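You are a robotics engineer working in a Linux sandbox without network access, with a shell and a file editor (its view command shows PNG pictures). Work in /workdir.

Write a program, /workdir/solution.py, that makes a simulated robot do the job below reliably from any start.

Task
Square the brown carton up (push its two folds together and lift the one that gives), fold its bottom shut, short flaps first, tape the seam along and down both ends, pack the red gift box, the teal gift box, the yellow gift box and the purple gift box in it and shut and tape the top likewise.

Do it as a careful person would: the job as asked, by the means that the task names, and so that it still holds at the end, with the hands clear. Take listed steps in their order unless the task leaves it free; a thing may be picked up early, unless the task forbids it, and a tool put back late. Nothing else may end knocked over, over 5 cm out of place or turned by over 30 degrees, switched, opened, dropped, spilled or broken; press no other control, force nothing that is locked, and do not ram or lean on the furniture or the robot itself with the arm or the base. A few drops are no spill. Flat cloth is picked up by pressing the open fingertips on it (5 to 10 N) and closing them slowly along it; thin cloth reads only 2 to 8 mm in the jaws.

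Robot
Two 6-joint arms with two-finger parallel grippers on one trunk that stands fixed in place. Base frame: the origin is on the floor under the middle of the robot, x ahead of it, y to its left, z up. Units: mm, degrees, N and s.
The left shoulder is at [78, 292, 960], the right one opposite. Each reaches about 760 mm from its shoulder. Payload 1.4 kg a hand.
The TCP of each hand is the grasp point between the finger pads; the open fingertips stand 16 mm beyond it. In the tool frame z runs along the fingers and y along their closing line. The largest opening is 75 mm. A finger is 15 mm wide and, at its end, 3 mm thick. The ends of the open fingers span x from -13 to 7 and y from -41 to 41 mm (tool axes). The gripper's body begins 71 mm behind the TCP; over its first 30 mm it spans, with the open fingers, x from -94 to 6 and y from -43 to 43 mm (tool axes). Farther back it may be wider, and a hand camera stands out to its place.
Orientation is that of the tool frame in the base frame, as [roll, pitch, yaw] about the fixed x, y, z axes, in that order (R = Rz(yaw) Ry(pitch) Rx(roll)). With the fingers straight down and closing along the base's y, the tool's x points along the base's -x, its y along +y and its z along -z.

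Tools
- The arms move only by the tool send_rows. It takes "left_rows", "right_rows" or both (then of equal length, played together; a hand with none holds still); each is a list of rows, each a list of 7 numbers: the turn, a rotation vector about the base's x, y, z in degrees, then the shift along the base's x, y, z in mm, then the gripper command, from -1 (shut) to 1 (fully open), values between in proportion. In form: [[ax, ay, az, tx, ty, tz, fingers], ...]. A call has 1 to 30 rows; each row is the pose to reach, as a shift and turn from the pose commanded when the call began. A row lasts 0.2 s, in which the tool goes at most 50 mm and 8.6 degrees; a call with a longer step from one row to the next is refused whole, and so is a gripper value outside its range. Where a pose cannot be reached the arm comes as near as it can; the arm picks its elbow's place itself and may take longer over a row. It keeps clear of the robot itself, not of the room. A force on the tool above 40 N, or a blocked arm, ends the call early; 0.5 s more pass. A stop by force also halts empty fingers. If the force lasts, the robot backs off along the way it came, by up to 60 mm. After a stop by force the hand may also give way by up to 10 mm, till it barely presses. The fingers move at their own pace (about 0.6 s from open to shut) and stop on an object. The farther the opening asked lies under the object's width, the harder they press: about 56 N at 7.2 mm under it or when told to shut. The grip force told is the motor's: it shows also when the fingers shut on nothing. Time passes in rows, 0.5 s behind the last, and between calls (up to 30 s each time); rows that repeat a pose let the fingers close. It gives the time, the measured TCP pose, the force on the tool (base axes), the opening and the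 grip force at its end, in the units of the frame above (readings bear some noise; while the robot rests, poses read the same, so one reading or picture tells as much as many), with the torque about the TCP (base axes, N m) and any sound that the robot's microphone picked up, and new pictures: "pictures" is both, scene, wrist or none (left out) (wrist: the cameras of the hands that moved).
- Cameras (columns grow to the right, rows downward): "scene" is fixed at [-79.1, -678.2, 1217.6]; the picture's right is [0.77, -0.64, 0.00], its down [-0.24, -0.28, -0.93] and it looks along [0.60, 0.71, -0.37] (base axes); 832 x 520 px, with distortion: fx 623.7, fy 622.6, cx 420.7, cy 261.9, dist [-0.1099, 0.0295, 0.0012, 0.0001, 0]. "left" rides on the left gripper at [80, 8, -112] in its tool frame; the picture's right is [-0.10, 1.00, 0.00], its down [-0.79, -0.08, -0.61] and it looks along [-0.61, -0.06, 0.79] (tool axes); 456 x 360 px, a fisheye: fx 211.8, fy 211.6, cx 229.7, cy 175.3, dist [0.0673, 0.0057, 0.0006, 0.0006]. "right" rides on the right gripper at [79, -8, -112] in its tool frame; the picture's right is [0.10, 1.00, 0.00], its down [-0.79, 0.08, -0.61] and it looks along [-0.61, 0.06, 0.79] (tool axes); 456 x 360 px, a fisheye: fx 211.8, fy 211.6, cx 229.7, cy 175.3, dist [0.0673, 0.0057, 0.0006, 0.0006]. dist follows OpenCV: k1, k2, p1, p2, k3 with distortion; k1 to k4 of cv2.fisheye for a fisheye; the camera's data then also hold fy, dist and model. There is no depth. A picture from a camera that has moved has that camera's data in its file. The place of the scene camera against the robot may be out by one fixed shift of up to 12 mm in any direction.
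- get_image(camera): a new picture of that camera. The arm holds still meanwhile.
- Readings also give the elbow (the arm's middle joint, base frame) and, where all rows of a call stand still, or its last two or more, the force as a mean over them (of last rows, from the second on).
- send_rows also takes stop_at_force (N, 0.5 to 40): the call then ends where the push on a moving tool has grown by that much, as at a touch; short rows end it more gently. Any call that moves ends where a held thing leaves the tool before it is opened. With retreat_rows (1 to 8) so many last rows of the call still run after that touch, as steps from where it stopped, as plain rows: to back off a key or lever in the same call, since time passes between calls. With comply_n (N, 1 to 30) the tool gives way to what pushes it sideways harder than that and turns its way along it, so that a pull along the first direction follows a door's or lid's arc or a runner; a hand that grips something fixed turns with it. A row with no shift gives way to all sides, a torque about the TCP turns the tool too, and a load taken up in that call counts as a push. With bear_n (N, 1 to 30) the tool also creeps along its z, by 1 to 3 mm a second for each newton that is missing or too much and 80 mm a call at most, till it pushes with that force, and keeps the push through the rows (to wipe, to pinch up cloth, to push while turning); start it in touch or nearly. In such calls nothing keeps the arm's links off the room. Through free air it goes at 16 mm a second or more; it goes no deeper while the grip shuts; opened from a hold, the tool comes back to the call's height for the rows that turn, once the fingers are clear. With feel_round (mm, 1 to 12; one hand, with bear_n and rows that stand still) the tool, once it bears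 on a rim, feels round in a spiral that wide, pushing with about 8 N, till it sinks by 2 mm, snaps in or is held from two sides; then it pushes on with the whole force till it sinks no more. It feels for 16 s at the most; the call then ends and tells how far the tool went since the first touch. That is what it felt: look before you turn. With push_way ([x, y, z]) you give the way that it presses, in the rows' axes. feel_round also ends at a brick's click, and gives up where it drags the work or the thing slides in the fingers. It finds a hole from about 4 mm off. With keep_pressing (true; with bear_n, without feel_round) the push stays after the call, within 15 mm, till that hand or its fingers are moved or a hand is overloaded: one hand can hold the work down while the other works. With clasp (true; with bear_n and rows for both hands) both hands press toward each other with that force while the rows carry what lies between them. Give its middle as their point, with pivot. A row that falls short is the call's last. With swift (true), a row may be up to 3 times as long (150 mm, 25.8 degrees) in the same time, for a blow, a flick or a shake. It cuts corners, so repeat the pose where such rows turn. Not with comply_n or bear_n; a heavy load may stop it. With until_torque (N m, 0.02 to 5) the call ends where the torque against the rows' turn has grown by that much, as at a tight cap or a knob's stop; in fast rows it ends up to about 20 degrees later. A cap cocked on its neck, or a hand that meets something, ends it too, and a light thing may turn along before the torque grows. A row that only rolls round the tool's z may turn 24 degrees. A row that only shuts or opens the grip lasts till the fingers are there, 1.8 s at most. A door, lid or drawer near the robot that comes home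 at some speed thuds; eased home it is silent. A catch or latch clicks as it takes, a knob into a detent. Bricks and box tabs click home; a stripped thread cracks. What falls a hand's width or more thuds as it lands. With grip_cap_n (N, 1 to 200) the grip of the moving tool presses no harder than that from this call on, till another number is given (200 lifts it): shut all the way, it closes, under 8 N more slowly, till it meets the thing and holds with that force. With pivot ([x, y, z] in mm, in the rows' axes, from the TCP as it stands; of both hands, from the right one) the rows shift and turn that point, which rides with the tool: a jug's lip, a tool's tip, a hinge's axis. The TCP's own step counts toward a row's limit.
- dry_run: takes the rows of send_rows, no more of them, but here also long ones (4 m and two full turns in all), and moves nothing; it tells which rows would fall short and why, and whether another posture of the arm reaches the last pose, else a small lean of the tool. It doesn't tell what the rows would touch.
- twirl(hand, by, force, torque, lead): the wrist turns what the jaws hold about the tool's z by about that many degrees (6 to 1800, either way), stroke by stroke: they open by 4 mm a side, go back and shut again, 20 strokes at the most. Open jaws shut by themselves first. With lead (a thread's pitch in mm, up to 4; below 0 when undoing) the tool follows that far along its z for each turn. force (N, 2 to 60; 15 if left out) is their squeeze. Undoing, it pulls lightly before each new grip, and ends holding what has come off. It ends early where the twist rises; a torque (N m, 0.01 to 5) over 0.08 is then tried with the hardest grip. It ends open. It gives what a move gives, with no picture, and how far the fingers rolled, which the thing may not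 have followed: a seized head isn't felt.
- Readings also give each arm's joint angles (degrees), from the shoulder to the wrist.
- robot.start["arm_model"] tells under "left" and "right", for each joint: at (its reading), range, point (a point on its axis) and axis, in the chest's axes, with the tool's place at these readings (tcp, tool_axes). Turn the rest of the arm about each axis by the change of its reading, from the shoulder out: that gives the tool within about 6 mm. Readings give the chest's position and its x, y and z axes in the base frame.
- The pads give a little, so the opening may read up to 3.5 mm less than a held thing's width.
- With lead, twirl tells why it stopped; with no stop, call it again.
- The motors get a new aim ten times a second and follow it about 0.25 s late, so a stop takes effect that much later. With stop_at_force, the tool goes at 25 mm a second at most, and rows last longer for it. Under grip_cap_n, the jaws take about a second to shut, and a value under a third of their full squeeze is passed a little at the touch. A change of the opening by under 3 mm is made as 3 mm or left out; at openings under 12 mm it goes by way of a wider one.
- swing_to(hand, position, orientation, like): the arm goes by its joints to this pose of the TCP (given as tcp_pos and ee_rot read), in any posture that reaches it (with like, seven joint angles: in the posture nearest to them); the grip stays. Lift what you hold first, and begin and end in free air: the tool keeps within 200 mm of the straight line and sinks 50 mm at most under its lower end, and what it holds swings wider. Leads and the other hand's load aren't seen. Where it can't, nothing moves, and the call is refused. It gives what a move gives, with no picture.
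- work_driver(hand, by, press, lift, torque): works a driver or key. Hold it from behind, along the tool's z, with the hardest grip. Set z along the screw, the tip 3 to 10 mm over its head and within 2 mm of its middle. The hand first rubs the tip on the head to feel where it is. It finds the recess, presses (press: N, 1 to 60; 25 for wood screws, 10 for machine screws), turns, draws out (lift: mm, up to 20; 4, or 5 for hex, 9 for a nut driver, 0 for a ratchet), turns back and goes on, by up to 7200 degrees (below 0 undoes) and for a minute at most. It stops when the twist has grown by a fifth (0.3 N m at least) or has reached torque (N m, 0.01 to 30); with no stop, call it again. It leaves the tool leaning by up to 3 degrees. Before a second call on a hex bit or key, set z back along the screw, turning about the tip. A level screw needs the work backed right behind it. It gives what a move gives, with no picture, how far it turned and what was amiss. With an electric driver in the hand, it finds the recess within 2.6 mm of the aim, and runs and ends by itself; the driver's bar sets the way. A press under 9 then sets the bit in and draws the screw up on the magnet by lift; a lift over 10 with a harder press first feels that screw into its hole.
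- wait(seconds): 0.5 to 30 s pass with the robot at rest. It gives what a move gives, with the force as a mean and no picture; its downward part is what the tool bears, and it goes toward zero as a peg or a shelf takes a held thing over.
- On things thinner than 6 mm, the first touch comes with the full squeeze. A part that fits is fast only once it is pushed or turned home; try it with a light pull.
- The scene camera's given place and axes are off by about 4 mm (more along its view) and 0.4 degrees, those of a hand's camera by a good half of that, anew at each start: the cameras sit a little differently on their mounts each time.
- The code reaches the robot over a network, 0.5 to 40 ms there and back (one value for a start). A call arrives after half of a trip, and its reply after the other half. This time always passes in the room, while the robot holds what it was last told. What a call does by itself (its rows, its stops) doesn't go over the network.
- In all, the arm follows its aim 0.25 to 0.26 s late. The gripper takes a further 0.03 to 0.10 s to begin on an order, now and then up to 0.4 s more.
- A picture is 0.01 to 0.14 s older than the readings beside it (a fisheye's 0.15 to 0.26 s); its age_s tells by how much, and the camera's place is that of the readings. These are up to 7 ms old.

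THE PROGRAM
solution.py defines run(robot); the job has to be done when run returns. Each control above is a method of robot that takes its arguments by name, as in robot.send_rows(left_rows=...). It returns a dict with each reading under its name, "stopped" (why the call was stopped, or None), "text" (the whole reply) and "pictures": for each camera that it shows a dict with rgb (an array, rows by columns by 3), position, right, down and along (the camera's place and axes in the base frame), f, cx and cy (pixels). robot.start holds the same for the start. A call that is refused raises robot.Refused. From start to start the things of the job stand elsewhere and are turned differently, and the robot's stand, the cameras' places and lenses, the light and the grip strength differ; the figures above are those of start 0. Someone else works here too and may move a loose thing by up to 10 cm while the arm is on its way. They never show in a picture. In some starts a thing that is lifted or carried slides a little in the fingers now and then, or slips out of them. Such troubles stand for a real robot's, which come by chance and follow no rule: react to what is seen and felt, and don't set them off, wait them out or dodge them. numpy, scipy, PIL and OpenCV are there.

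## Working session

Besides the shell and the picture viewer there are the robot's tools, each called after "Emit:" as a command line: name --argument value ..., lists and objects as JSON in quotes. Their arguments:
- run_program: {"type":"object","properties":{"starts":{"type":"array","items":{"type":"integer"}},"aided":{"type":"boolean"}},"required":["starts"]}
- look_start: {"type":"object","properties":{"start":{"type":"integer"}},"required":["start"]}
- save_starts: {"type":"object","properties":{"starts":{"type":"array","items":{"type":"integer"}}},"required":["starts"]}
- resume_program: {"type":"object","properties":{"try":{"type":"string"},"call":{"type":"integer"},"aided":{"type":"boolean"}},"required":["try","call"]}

Start 0 reads:
clock: 0.0
left_tcp_pos: [280.4, 183.3, 1009.7]
left_ee_rot: [179.9, 0.2, -180.0]
left_ft_force: [0.2, 0.2, -0.2]
left_torque: [0.04, -0.04, 0.03]
left_opening: 75.0
left_grip_force: 0.0
left_joint angles: [23.9, 3.8, 0.0, 93.9, 82.2, 90.2, 23.9]
left_elbow: [94.0, 285.1, 1223.0]
right_tcp_pos: [272.0, -13.0, 979.8]
right_ee_rot: [180.0, -0.2, -179.7]
right_ft_force: [-0.8, -0.6, 0.1]
right_torque: [0.0, 0.01, -0.01]
right_opening: 75.0
right_grip_force: 0.0
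right_joint angles: [48.2, 25.6, 0.0, 73.1, 81.4, 89.8, 47.9]
right_elbow: [148.8, -199.8, 1197.9]
chest position: [0.1, -0.1, 960.1]
chest axes: [[1.0, 0.0, 0.0], [0.0, 1.0, 0.0], [0.0, 0.0, 1.0]]
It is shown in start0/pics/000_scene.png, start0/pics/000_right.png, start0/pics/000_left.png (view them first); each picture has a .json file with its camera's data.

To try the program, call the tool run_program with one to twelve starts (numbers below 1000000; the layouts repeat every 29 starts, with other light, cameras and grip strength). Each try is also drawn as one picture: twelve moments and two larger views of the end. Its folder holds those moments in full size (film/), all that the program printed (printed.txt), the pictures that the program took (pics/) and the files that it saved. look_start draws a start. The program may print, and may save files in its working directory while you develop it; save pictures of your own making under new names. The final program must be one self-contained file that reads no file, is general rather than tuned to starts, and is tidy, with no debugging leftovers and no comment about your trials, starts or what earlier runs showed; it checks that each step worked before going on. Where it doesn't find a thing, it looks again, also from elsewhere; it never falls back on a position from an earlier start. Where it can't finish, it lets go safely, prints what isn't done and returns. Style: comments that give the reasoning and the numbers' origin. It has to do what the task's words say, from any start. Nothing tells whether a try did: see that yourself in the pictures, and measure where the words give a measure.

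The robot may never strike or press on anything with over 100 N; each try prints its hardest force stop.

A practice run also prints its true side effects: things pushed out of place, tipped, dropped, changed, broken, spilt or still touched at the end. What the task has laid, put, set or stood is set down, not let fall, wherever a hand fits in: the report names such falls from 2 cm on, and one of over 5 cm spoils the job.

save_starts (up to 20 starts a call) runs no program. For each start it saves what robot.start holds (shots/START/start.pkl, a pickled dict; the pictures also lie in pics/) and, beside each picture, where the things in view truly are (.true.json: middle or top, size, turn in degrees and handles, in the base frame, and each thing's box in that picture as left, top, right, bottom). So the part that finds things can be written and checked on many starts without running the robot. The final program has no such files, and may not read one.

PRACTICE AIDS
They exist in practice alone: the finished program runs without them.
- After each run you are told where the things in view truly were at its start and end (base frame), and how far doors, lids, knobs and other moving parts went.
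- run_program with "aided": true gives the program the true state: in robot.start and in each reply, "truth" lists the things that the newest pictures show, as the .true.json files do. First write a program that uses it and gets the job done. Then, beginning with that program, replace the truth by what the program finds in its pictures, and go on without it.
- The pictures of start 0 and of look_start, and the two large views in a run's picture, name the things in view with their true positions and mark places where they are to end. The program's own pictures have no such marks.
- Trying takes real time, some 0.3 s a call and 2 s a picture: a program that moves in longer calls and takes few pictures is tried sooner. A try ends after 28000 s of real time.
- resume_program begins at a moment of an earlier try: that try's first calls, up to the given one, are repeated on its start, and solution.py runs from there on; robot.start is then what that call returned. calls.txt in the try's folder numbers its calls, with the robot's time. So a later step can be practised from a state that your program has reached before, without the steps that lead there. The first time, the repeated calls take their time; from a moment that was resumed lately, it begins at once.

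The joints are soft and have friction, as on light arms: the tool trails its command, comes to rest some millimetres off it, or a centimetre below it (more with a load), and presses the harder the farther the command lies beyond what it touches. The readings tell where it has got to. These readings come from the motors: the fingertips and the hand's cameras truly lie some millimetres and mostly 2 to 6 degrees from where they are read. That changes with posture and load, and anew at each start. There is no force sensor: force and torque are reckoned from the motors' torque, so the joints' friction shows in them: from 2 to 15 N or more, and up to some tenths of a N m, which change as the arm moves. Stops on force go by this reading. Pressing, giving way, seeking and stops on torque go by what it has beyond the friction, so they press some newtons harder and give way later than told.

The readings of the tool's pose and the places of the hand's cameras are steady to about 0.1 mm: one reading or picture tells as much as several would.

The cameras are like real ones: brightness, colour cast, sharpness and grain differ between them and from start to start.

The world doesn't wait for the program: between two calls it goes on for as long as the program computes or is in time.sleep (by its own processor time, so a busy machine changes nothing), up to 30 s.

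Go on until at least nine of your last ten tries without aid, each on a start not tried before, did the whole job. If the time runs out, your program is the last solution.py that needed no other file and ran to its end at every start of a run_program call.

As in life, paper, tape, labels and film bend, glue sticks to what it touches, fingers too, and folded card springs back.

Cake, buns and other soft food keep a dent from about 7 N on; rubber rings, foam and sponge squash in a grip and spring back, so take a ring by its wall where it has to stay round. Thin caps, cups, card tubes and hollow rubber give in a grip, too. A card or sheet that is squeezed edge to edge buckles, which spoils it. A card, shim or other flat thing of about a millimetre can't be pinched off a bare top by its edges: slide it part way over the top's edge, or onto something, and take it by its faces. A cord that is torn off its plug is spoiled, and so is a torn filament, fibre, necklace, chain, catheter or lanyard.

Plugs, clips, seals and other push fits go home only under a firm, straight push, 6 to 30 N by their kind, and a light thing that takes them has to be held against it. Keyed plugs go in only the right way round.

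```bash
cd /workdir; ls -laR . | head -50; nproc; free -g; python3 -c "import numpy, scipy, cv2, PIL; print(numpy.__version__, scipy.__version__, cv2.__version__, PIL.__version__)"; for f in start0/pics/*.json; do echo $f; cat $f; echo; done
```

```text
.:
total 16
drwxr-xr-x  4 agent agent 4096 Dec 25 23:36 .
drwxr-xr-x 22 root  root  4096 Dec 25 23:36 ..
drwxr-xr-x  2 agent agent 4096 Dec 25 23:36 pics
drwxr-xr-x  3 agent agent 4096 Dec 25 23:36 start0

./pics:
total 8
drwxr-xr-x 2 agent agent 4096 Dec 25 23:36 .
drwxr-xr-x 4 agent agent 4096 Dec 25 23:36 ..

./start0:
total 12
drwxr-xr-x 3 agent agent 4096 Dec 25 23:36 .
drwxr-xr-x 4 agent agent 4096 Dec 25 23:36 ..
drwxr-xr-x 2 agent agent 4096 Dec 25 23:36 pics

./start0/pics:
total 1092
drwxr-xr-x 2 agent agent   4096 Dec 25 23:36 .
drwxr-xr-x 3 agent agent   4096 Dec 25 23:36 ..
-rw-r--r-- 1 agent agent    268 Jan  1  1970 000_left.json
-rw-r--r-- 1 agent agent 225905 Jan  1  1970 000_left.png
-rw-r--r-- 1 agent agent    271 Jan  1  1970 000_right.json
-rw-r--r-- 1 agent agent 260550 Jan  1  1970 000_right.png
-rw-r--r-- 1 agent agent    273 Jan  1  1970 000_scene.json
-rw-r--r-- 1 agent agent 602700 Jan  1  1970 000_scene.png
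2
               total        used        free      shared  buff/cache   available
Mem:               3           0           3           0           0           3
Swap:              0           0           0
2.3.5 1.16.1 4.12.0 12.3.0
start0/pics/000_left.json
{"position": [200.0, 191.7, 1122.1], "right": [0.0971, 0.9953, 0.001], "down": [0.7837, -0.077, 0.6163], "along": [0.6134, -0.0591, -0.7875], "f": 211.8, "cx": 229.7, "cy": 175.3, "fy": 211.6, "dist": [0.0673, 0.0057, 0.0006, 0.0006], "model": "fisheye", "age_s": 0.2}
start0/pics/000_right.json
{"position": [193.8, -21.2, 1092.0], "right": [-0.1031, 0.9947, -0.001], "down": [0.7879, 0.0822, 0.6103], "along": [0.6072, 0.0622, -0.7922], "f": 211.8, "cx": 229.7, "cy": 175.3, "fy": 211.6, "dist": [0.0673, 0.0057, 0.0006, 0.0006], "model": "fisheye", "age_s": 0.237}
start0/pics/000_scene.json
{"position": [-79.1, -678.2, 1217.6], "right": [0.7673, -0.6412, 0.0], "down": [-0.2367, -0.2833, -0.9294], "along": [0.596, 0.7131, -0.3691], "f": 623.7, "cx": 420.7, "cy": 261.9, "fy": 622.6, "dist": [-0.1099, 0.0295, 0.0012, 0.0001, 0], "model": "radial", "age_s": 0.05}
```

View /workdir/start0/pics/000_scene.png

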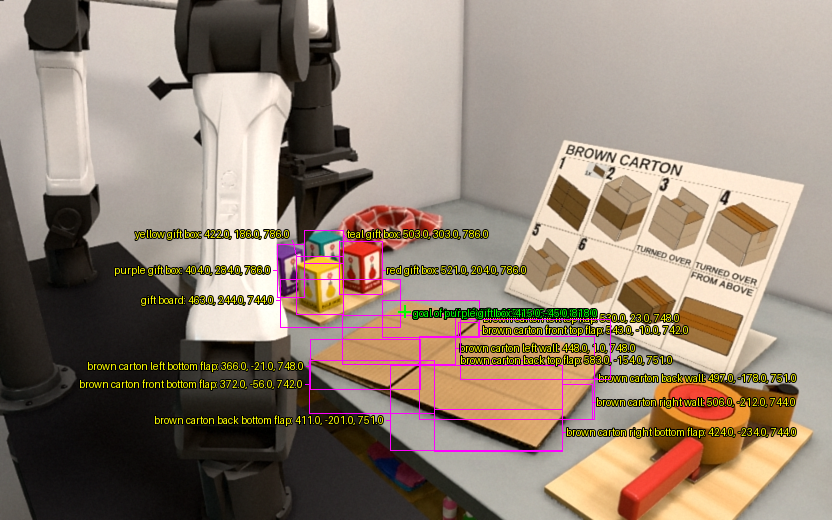

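View /workdir/start0/pics/000_right.png

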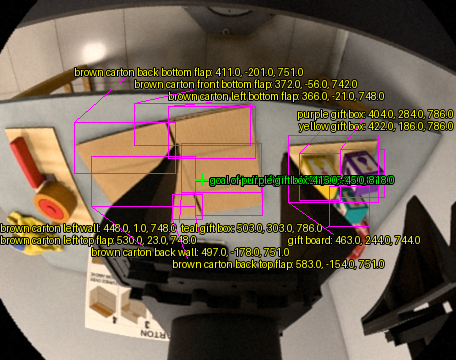

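View /workdir/start0/pics/000_left.png

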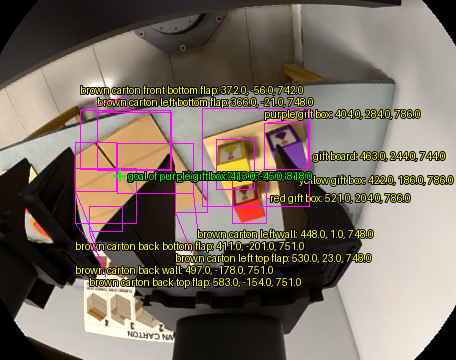

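Emit:
save_starts --starts '[0,1,2,3,4,5,6,7,8,9,10,11,12,13,14,15,16,17,18,19]'

```text
shots/0: start.pkl, pics/000_scene.true.json, pics/000_right.true.json, pics/000_left.true.json
shots/1: start.pkl, pics/000_scene.true.json, pics/000_right.true.json, pics/000_left.true.json
shots/2: start.pkl, pics/000_scene.true.json, pics/000_right.true.json, pics/000_left.true.json
shots/3: start.pkl, pics/000_scene.true.json, pics/000_right.true.json, pics/000_left.true.json
shots/4: start.pkl, pics/000_scene.true.json, pics/000_right.true.json, pics/000_left.true.json
shots/5: start.pkl, pics/000_scene.true.json, pics/000_right.true.json, pics/000_left.true.json
shots/6: start.pkl, pics/000_scene.true.json, pics/000_right.true.json, pics/000_left.true.json
shots/7: start.pkl, pics/000_scene.true.json, pics/000_right.true.json, pics/000_left.true.json
shots/8: start.pkl, pics/000_scene.true.json, pics/000_right.true.json, pics/000_left.true.json
shots/9: start.pkl, pics/000_scene.true.json, pics/000_right.true.json, pics/000_left.true.json
shots/10: start.pkl, pics/000_scene.true.json, pics/000_right.true.json, pics/000_left.true.json
shots/11: start.pkl, pics/000_scene.true.json, pics/000_right.true.json, pics/000_left.true.json
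shots/12: start.pkl, pics/000_scene.true.json, pics/000_right.true.json, pics/000_left.true.json
shots/13: start.pkl, pics/000_scene.true.json, pics/000_right.true.json, pics/000_left.true.json
shots/14: start.pkl, pics/000_scene.true.json, pics/000_right.true.json, pics/000_left.true.json
shots/15: start.pkl, pics/000_scene.true.json, pics/000_right.true.json, pics/000_left.true.json
shots/16: start.pkl, pics/000_scene.true.json, pics/000_right.true.json, pics/000_left.true.json
shots/17: start.pkl, pics/000_scene.true.json, pics/000_right.true.json, pics/000_left.true.json
shots/18: start.pkl, pics/000_scene.true.json, pics/000_right.true.json, pics/000_left.true.json
shots/19: start.pkl, pics/000_scene.true.json, pics/000_right.true.json, pics/000_left.true.json
```

Emit:
save_starts --starts '[20,21,22,23,24,25,26,27,28]'

```text
shots/20: start.pkl, pics/000_scene.true.json, pics/000_right.true.json, pics/000_left.true.json
shots/21: start.pkl, pics/000_scene.true.json, pics/000_right.true.json, pics/000_left.true.json
shots/22: start.pkl, pics/000_scene.true.json, pics/000_right.true.json, pics/000_left.true.json
shots/23: start.pkl, pics/000_scene.true.json, pics/000_right.true.json, pics/000_left.true.json
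shots/24: start.pkl, pics/000_scene.true.json, pics/000_right.true.json, pics/000_left.true.json
shots/25: start.pkl, pics/000_scene.true.json, pics/000_right.true.json, pics/000_left.true.json
shots/26: start.pkl, pics/000_scene.true.json, pics/000_right.true.json, pics/000_left.true.json
shots/27: start.pkl, pics/000_scene.true.json, pics/000_right.true.json, pics/000_left.true.json
shots/28: start.pkl, pics/000_scene.true.json, pics/000_right.true.json, pics/000_left.true.json
```

```bash
cd /workdir; ls shots/0 shots/0/pics; cat shots/0/pics/000_scene.true.json; echo; python3 -c "
import pickle
d=pickle.load(open('shots/0/start.pkl','rb'))
for k,v in d.items():
    if k=='pictures':
        for c,p in v.items(): print(c,{a:(b if a!='rgb' else b.shape) for a,b in p.items()})
    else: print(k,v)
"
```

```text
shots/0:
pics
start.pkl

shots/0/pics:
000_left.json
000_left.png
000_left.true.json
000_right.json
000_right.png
000_right.true.json
000_scene.json
000_scene.png
000_scene.true.json
{"time_s": 0.0, "things": [{"name": "red gift box", "centre": [521.0, 204.0, 786.0], "size": [54.0, 54.0, 76.0], "yaw": 103.0, "tilt": 0, "foot_top_z": [748.0, 824.0], "box": [339, 241, 382, 294]}, {"name": "brown carton inside", "top": [415.0, -45.0, 818.0], "size": [208.0, 138.0], "yaw": -75.0}, {"name": "teal gift box", "centre": [503.0, 303.0, 786.0], "size": [54.0, 54.0, 76.0], "yaw": 96.0, "tilt": 0, "foot_top_z": [748.0, 824.0], "box": [304, 230, 343, 263]}, {"name": "yellow gift box", "centre": [422.0, 186.0, 786.0], "size": [54.0, 54.0, 76.0], "yaw": 98.0, "tilt": 0, "foot_top_z": [748.0, 824.0], "box": [296, 256, 343, 314]}, {"name": "purple gift box", "centre": [404.0, 284.0, 786.0], "size": [54.0, 54.0, 76.0], "yaw": 105.0, "tilt": 0, "foot_top_z": [748.0, 824.0], "box":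 [277, 244, 304, 297]}, {"name": "brown carton left bottom flap", "centre": [366.0, -21.0, 748.0], "handles": [[344.0, -52.0, 749.0]], "moves": "turns", "axis": [0.26, -0.96, 0.03], "pivot": [403.0, -11.0, 748.0], "now": 0.0, "shut_open": [90.0, 0.0], "box": [310, 339, 420, 389]}, {"name": "brown carton front bottom flap", "centre": [372.0, -56.0, 742.0], "handles": [[334.0, -30.0, 742.0]], "moves": "turns", "axis": [-0.26, 0.97, 0.0], "pivot": [409.0, -46.0, 742.0], "now": 0.0, "shut_open": [90.0, 0.0], "box": [309, 360, 434, 413]}, {"name": "brown carton left wall", "centre": [448.0, 1.0, 748.0], "moves": "turns", "axis": [-0.97, -0.26, 0.0], "pivot": [468.0, -72.0, 749.0], "now": 2.0, "shut_open": [90.0, 0.0], "box": [342, 315, 455, 364]}, {"name": "gift board", "centre": [463.0, 244.0, 744.0], "size": [200.0, 200.0, 8.0], "yaw": 100.0, "tilt": 0, "foot_top_z": [740.0, 748.0], "box": [280, 279, 400, 327]}, {"name": "brown carton back bottom flap", "centre": [411.0, -201.0, 751.0], "handles": [[392.0, -243.0, 751.0]], "moves": "turns", "axis": [0.26, -0.97, 0.0], "pivot": [448.0, -191.0, 751.0], "now": 0.0, "shut_open": [90.0, 0.0], "box": [390, 365, 562, 450]}, {"name": "brown carton left top flap", "centre": [530.0, 23.0, 748.0], "handles": [[559.0, 31.0, 748.0]], "moves": "turns", "axis": [-0.26, 0.96, -0.03], "pivot": [493.0, 13.0, 748.0], "now": 0.0, "shut_open": [90.0, 0.0], "box": [382, 300, 479, 337]}, {"name": "brown carton right bottom flap", "centre": [424.0, -234.0, 744.0], "handles": [[389.0, -218.0, 744.0]], "moves": "turns", "axis": [-0.26, 0.96, -0.03], "pivot": [461.0, -224.0, 744.0], "now": -0.0, "shut_open": [90.0, 0.0], "box": [434, 409, 562, 451]}, {"name": "brown carton front top flap", "centre": [543.0, -10.0, 742.0], "handles": [[572.0, -2.0, 742.0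]], "moves": "turns", "axis": [0.26, -0.97, 0.0], "pivot": [506.0, -20.0, 742.0], "now": 0.0, "shut_open": [90.0, 0.0], "box": [458, 322, 478, 337]}, {"name": "brown carton back wall", "centre": [497.0, -178.0, 751.0], "moves": "turns", "axis": [-0.97, -0.26, 0.0], "pivot": [526.0, -284.0, 749.0], "now": 178.0, "shut_open": [90.0, 0.0], "box": [419, 336, 594, 419]}, {"name": "brown carton right wall", "centre": [506.0, -212.0, 744.0], "moves": "turns", "axis": [-0.97, -0.26, 0.0], "pivot": [486.0, -139.0, 743.0], "now": 2.0, "shut_open": [90.0, 0.0], "box": [562, 384, 592, 419]}, {"name": "brown carton back top flap", "centre": [583.0, -154.0, 751.0], "handles": [[611.0, -147.0, 751.0]], "moves": "turns", "axis": [-0.26, 0.97, 0.0], "pivot": [546.0, -164.0, 751.0], "now": 0.0, "shut_open": [90.0, 0.0], "box": [460, 319, 610, 379]}]}
stopped None
text clock: 0.0
left_tcp_pos: [280.4, 183.3, 1009.7]
left_ee_rot: [179.9, 0.2, -180.0]
left_ft_force: [0.2, 0.2, -0.2]
left_torque: [0.04, -0.04, 0.03]
left_opening: 75.0
left_grip_force: 0.0
left_joint angles: [23.9, 3.8, 0.0, 93.9, 82.2, 90.2, 23.9]
left_elbow: [94.0, 285.1, 1223.0]
right_tcp_pos: [272.0, -13.0, 979.8]
right_ee_rot: [180.0, -0.2, -179.7]
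right_ft_force: [-0.8, -0.6, 0.1]
right_torque: [0.0, 0.01, -0.01]
right_opening: 75.0
right_grip_force: 0.0
right_joint angles: [48.2, 25.6, 0.0, 73.1, 81.4, 89.8, 47.9]
right_elbow: [148.8, -199.8, 1197.9]
chest position: [0.1, -0.1, 960.1]
chest axes: [[1.0, 0.0, 0.0], [0.0, 1.0, 0.0], [0.0, 0.0, 1.0]]
clock 0.0
left_tcp_pos [280.4, 183.3, 1009.7]
left_ee_rot [179.9, 0.2, -180.0]
left_ft_force [0.2, 0.2, -0.2]
left_torque [0.04, -0.04, 0.03]
left_opening 75.0
left_grip_force 0.0
left_joint angles [23.9, 3.8, 0.0, 93.9, 82.2, 90.2, 23.9]
left_elbow [94.0, 285.1, 1223.0]
right_tcp_pos [272.0, -13.0, 979.8]
right_ee_rot [180.0, -0.2, -179.7]
right_ft_force [-0.8, -0.6, 0.1]
right_torque [0.0, 0.01, -0.01]
right_opening 75.0
right_grip_force 0.0
right_joint angles [48.2, 25.6, 0.0, 73.1, 81.4, 89.8, 47.9]
right_elbow [148.8, -199.8, 1197.9]
chest position [0.1, -0.1, 960.1]
chest axes [[1.0, 0.0, 0.0], [0.0, 1.0, 0.0], [0.0, 0.0, 1.0]]
scene {'position': array([ -79.1, -678.2, 1217.6]), 'right': array([ 0.7673, -0.6412,  0.    ]), 'down': array([-0.2367, -0.2833, -0.9294]), 'along': array([ 0.596 ,  0.7131, -0.3691]), 'f': 623.7, 'cx': 420.7, 'cy': 261.9, 'fy': 622.6, 'dist': array([-1.099e-01,  2.950e-02,  1.200e-03,  1.000e-04,  0.000e+00]), 'model': 'radial', 'age_s': 0.05, 'rgb': (520, 832, 3)}
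right {'position': array([ 193.8,  -21.2, 1092. ]), 'right': array([-0.1031,  0.9947, -0.001 ]), 'down': array([0.7879, 0.0822, 0.6103]), 'along': array([ 0.6072,  0.0622, -0.7922]), 'f': 211.8, 'cx': 229.7, 'cy': 175.3, 'fy': 211.6, 'dist': array([0.0673, 0.0057, 0.0006, 0.0006]), 'model': 'fisheye', 'age_s': 0.237, 'rgb': (360, 456, 3)}
left {'position': array([ 200. ,  191.7, 1122.1]), 'right': array([0.0971, 0.9953, 0.001 ]), 'down': array([ 0.7837, -0.077 ,  0.6163]), 'along': array([ 0.6134, -0.0591, -0.7875]), 'f': 211.8, 'cx': 229.7, 'cy': 175.3, 'fy': 211.6, 'dist': array([0.0673, 0.0057, 0.0006, 0.0006]), 'model': 'fisheye', 'age_s': 0.2, 'rgb': (360, 456, 3)}
arm_model {'left': {'at': [23.92, 3.78, 0.0, 93.86, 82.22, 90.18, 23.93], 'range': [[-148.0, 173.0], [-88.0, 118.0], [0.0, 0.0], [2.0, 175.0], [-88.0, 88.0], [2.0, 178.0], [-118.0, 118.0]], 'point': [[60.0, 300.0, -40.9], [78.3, 291.9, 0.0], [78.3, 291.9, 0.0], [94.2, 284.8, 263.4], [323.4, 183.1, 290.3], [359.7, 167.1, 216.4], [323.8, 183.1, 181.0]], 'axis': [[0.0, 0.0, -1.0], [0.4054, 0.9141, 0.0], [0.0, 0.0, 0.0], [0.4054, 0.9141, 0.0], [0.4054, 0.9141, 0.0], [0.9141, -0.4054, 0.0025], [-0.0036, -0.0019, 1.0]], 'slides': [False, False, False, False, False, False, False], 'tcp': [280.2, 183.4, 49.9], 'tool_axes': [[-1.0, -0.0002, -0.0036], [-0.0002, 1.0, 0.0019], [0.0036, 0.0019, -1.0]]}, 'right': {'at': [48.23, 25.62, 0.0, 73.15, 81.38, 89.83, 47.92], 'range': [[-148.0, 173.0], [-88.0, 118.0], [0.0, 0.0], [2.0, 175.0], [-88.0, 88.0], [2.0, 178.0], [-118.0, 118.0]], 'point': [[60.0, -300.0, -40.9], [73.3, -285.1, 0.0], [73.3, -285.1, 0.0], [149.3, -199.9, 238.0], [316.7, -12.5, 260.0], [342.9, 16.8, 185.9], [316.5, -12.7, 150.7]], 'axis': [[0.0, 0.0, 1.0], [-0.7458, 0.6661, 0.0], [0.0, 0.0, 0.0], [-0.7458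, 0.6661, 0.0], [-0.7458, 0.6661, 0.0], [-0.6661, -0.7458, 0.0024], [-0.0038, 0.0001, -1.0]], 'slides': [False, False, False, False, False, False, False], 'tcp': [272.0, -12.9, 19.9], 'tool_axes': [[-1.0, -0.0054, 0.0038], [-0.0054, 1.0, 0.0001], [-0.0038, 0.0001, -1.0]]}}
```

View /workdir/shots/0/pics/000_scene.png

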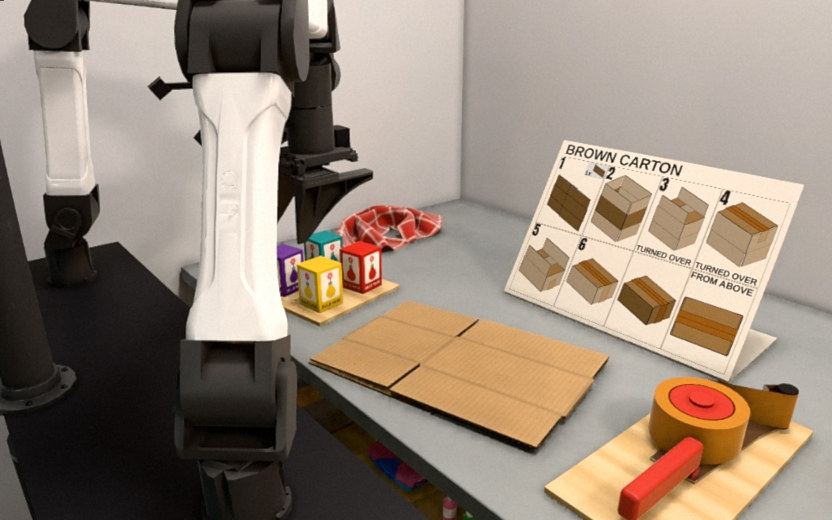

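```bash
cd /workdir; mkdir -p dev; python3 -c "
import cv2, numpy as np
for part,(a,b) in enumerate([(0,12),(12,24),(24,29)]):
    ims=[cv2.resize(cv2.imread(f'shots/{i}/pics/000_scene.png'),(624,390),interpolation=cv2.INTER_AREA) for i in range(a,b)]
    for i,im in zip(range(a,b),ims): cv2.putText(im,str(i),(5,25),0,1,(0,255,0),2)
    while len(ims)%3: ims.append(np.zeros_like(ims[0]))
    cv2.imwrite(f'dev/m{part}.png',np.vstack([np.hstack(ims[k:k+3]) for k in range(0,len(ims),3)]))
"
python3 - <<'E'
import json,pickle
for i in range(29):
    T={}
    for c in ['scene','left','right']:
        for t in json.load(open(f'/workdir/shots/{i}/pics/000_{c}.true.json'))['things']: T[t['name']]=t
    d=pickle.load(open(f'/workdir/shots/{i}/start.pkl','rb'))
    print(i,[ (n,t.get('centre',t.get('top')),t.get('size'),t.get('yaw')) for n,t in T.items() if 'flap' not in n and 'wall' not in n and 'gift box' not in n], T.get('red gift box',{}).get('size'), d['pictures']['scene']['position'], d['chest position'])
E
```

```text
0 [('brown carton inside', [415.0, -45.0, 818.0], [208.0, 138.0], -75.0), ('gift board', [463.0, 244.0, 744.0], [200.0, 200.0, 8.0], 100.0)] [54.0, 54.0, 76.0] [ -79.1 -678.2 1217.6] [0.1, -0.1, 960.1]
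1 [('brown carton inside', [473.0, -152.0, 818.0], [208.0, 138.0], -78.0), ('gift board', [441.0, 140.0, 744.0], [200.0, 200.0, 8.0], 91.0)] [54.0, 54.0, 76.0] [  -44.7 -1190.2  1190.4] [-0.0, -0.2, 960.0]
2 [('brown carton inside', [454.0, -157.0, 818.0], [208.0, 138.0], -74.0), ('gift board', [479.0, 135.0, 744.0], [200.0, 200.0, 8.0], 98.0)] [54.0, 54.0, 76.0] [ -21.4 -789.1 1120.8] [-0.1, -0.1, 959.9]
3 [('brown carton inside', [432.0, -123.0, 818.0], [208.0, 138.0], -106.0)] [54.0, 54.0, 76.0] [  62.7 -817.3 1053.2] [0.0, 0.1, 960.1]
4 [('brown carton inside', [488.0, -131.0, 818.0], [208.0, 138.0], -92.0), ('gift board', [570.0, 115.0, 744.0], [200.0, 200.0, 8.0], 99.0)] [54.0, 54.0, 76.0] [-237.5 -964.3 1155.6] [-0.0, 0.1, 959.8]
5 [('brown carton', [466.0, -108.0, 742.0], [220.0, 101.0, 4.0], -94.0), ('brown carton inside', [422.0, -105.0, 818.0], [208.0, 138.0], -94.0), ('gift board', [444.0, 154.0, 744.0], [200.0, 200.0, 8.0], -159.0)] [54.0, 54.0, 76.0] [ -13.1 -740.1 1180.8] [-0.2, 0.0, 960.1]
6 [('brown carton inside', [446.0, -85.0, 818.0], [208.0, 138.0], -101.0), ('gift board', [466.0, 196.0, 744.0], [200.0, 200.0, 8.0], 160.0)] [54.0, 54.0, 76.0] [ -230.2 -1023.6  1214. ] [-0.1, 0.1, 959.8]
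7 [('brown carton', [430.0, -137.0, 742.0], [220.0, 101.0, 4.0], -68.0), ('brown carton inside', [388.0, -154.0, 818.0], [208.0, 138.0], -68.0), ('gift board', [484.0, 120.0, 744.0], [200.0, 200.0, 8.0], -85.0)] [54.0, 54.0, 76.0] [  88.9 -855.  1073.1] [0.2, -0.0, 959.9]
8 [('brown carton inside', [441.0, -111.0, 818.0], [208.0, 138.0], -108.0)] [54.0, 54.0, 76.0] [-122.8 -649.6 1094.1] [-0.1, 0.1, 959.9]
9 [('brown carton', [505.0, -203.0, 742.0], [220.0, 101.0, 4.0], -90.0), ('brown carton inside', [461.0, -203.0, 818.0], [208.0, 138.0], -90.0), ('gift board', [490.0, 176.0, 744.0], [200.0, 200.0, 8.0], 165.0)] [54.0, 54.0, 76.0] [  -48.2 -1086.6  1414.8] [0.1, -0.1, 960.1]
10 [('brown carton inside', [457.0, -114.0, 818.0], [208.0, 138.0], -85.0), ('gift board', [520.0, 120.0, 744.0], [200.0, 200.0, 8.0], -90.0)] [54.0, 54.0, 76.0] [  166.2 -1253.1  1130.3] [-0.0, 0.1, 959.9]
11 [('brown carton inside', [486.0, -130.0, 818.0], [208.0, 138.0], -100.0), ('gift board', [537.0, 110.0, 744.0], [200.0, 200.0, 8.0], 7.0)] [54.0, 54.0, 76.0] [   8.2 -702.8 1140.5] [-0.2, 0.0, 960.0]
12 [('brown carton', [403.0, -191.0, 742.0], [220.0, 101.0, 4.0], -79.0), ('brown carton inside', [359.0, -200.0, 818.0], [208.0, 138.0], -79.0), ('gift board', [430.0, 52.0, 744.0], [200.0, 200.0, 8.0], 0.0)] [54.0, 54.0, 76.0] [   84.7 -1272.8  1242.3] [-0.0, -0.0, 960.1]
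13 [('brown carton inside', [475.0, -165.0, 818.0], [208.0, 138.0], -90.0), ('gift board', [521.0, 99.0, 744.0], [200.0, 200.0, 8.0], 105.0)] [54.0, 54.0, 76.0] [  25.1 -777.9 1186.1] [0.0, -0.0, 960.1]
14 [('brown carton inside', [470.0, -165.0, 818.0], [208.0, 138.0], -94.0), ('gift board', [539.0, 137.0, 744.0], [200.0, 200.0, 8.0], -88.0)] [54.0, 54.0, 76.0] [  67.5 -836.8 1062.2] [0.0, -0.1, 959.9]
15 [('brown carton inside', [449.0, -191.0, 818.0], [208.0, 138.0], -90.0), ('gift board', [527.0, 75.0, 744.0], [200.0, 200.0, 8.0], -90.0)] [54.0, 54.0, 76.0] [  -23.7 -1204.3  1108.4] [-0.0, -0.1, 960.0]
16 [('brown carton', [435.0, -85.0, 742.0], [220.0, 101.0, 4.0], -77.0), ('brown carton inside', [392.0, -95.0, 818.0], [208.0, 138.0], -77.0), ('gift board', [503.0, 158.0, 744.0], [200.0, 200.0, 8.0], -4.0)] [54.0, 54.0, 76.0] [ 382.4 -381.2 1696.1] [-0.1, 0.2, 960.1]
17 [('brown carton inside', [452.0, -141.0, 818.0], [208.0, 138.0], -91.0), ('gift board', [518.0, 91.0, 744.0], [200.0, 200.0, 8.0], -4.0)] [54.0, 54.0, 76.0] [   17.4 -1188.2  1178.5] [-0.1, 0.1, 959.9]
18 [('brown carton inside', [468.0, -95.0, 818.0], [208.0, 138.0], -83.0), ('gift board', [594.0, 189.0, 744.0], [200.0, 200.0, 8.0], -103.0)] [54.0, 54.0, 76.0] [  -51.6 -1038.7  1130.2] [0.1, -0.0, 959.9]
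19 [('brown carton', [444.0, -88.0, 742.0], [220.0, 101.0, 4.0], -79.0), ('brown carton inside', [400.0, -96.0, 818.0], [208.0, 138.0], -79.0), ('gift board', [489.0, 195.0, 744.0], [200.0, 200.0, 8.0], 102.0)] [54.0, 54.0, 76.0] [   4.6 -721.4 1163.6] [0.0, 0.0, 960.1]
20 [('brown carton inside', [358.0, -156.0, 818.0], [208.0, 138.0], -84.0), ('gift board', [439.0, 123.0, 744.0], [200.0, 200.0, 8.0], 86.0)] [54.0, 54.0, 76.0] [  68.1 -846.8 1102.9] [0.1, 0.2, 960.1]
21 [('brown carton', [460.0, -104.0, 742.0], [220.0, 101.0, 4.0], -11.0), ('brown carton inside', [451.0, -148.0, 818.0], [208.0, 138.0], -11.0), ('gift board', [463.0, 163.0, 744.0], [200.0, 200.0, 8.0], 70.0)] [54.0, 54.0, 76.0] [ 126.3 -780.6 1188.9] [-0.1, -0.1, 960.0]
22 [('brown carton inside', [466.0, -113.0, 818.0], [208.0, 138.0], -106.0), ('gift board', [482.0, 161.0, 744.0], [200.0, 200.0, 8.0], 162.0)] [54.0, 54.0, 76.0] [ 324.6 -196.4 1760.2] [0.0, -0.1, 960.1]
23 [('brown carton inside', [437.0, -185.0, 818.0], [208.0, 138.0], -78.0), ('gift board', [448.0, 104.0, 744.0], [200.0, 200.0, 8.0], 172.0)] [54.0, 54.0, 76.0] [  47.  -840.4 1047.6] [-0.0, 0.1, 959.9]
24 [('brown carton inside', [419.0, -168.0, 818.0], [208.0, 138.0], -86.0), ('gift board', [489.0, 92.0, 744.0], [200.0, 200.0, 8.0], 16.0)] [54.0, 54.0, 76.0] [ -81.1 -731.9 1125.3] [0.0, -0.2, 960.1]
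25 [('brown carton inside', [515.0, -111.0, 818.0], [208.0, 138.0], -114.0), ('gift board', [505.0, 180.0, 744.0], [200.0, 200.0, 8.0], -4.0)] [54.0, 54.0, 76.0] [ 376.6 -163.1 1766.7] [0.0, 0.2, 960.1]
26 [('brown carton', [471.0, -67.0, 742.0], [220.0, 101.0, 4.0], -69.0), ('brown carton inside', [430.0, -84.0, 818.0], [208.0, 138.0], -69.0), ('gift board', [475.0, 200.0, 744.0], [200.0, 200.0, 8.0], 9.0)] [54.0, 54.0, 76.0] [  36.6 -652.6 1244.9] [0.1, 0.1, 959.9]
27 [('brown carton', [457.0, -163.0, 742.0], [220.0, 101.0, 4.0], -61.0), ('brown carton inside', [418.0, -185.0, 818.0], [208.0, 138.0], -61.0), ('gift board', [509.0, 129.0, 744.0], [200.0, 200.0, 8.0], 169.0)] [54.0, 54.0, 76.0] [  -96.3 -1140.8  1215.2] [-0.0, -0.0, 960.0]
28 [('brown carton inside', [418.0, -123.0, 818.0], [208.0, 138.0], -90.0), ('gift board', [407.0, 151.0, 744.0], [200.0, 200.0, 8.0], 175.0)] [54.0, 54.0, 76.0] [-9.0000e-01 -8.0580e+02  1.2222e+03] [0.2, 0.1, 960.1]
```

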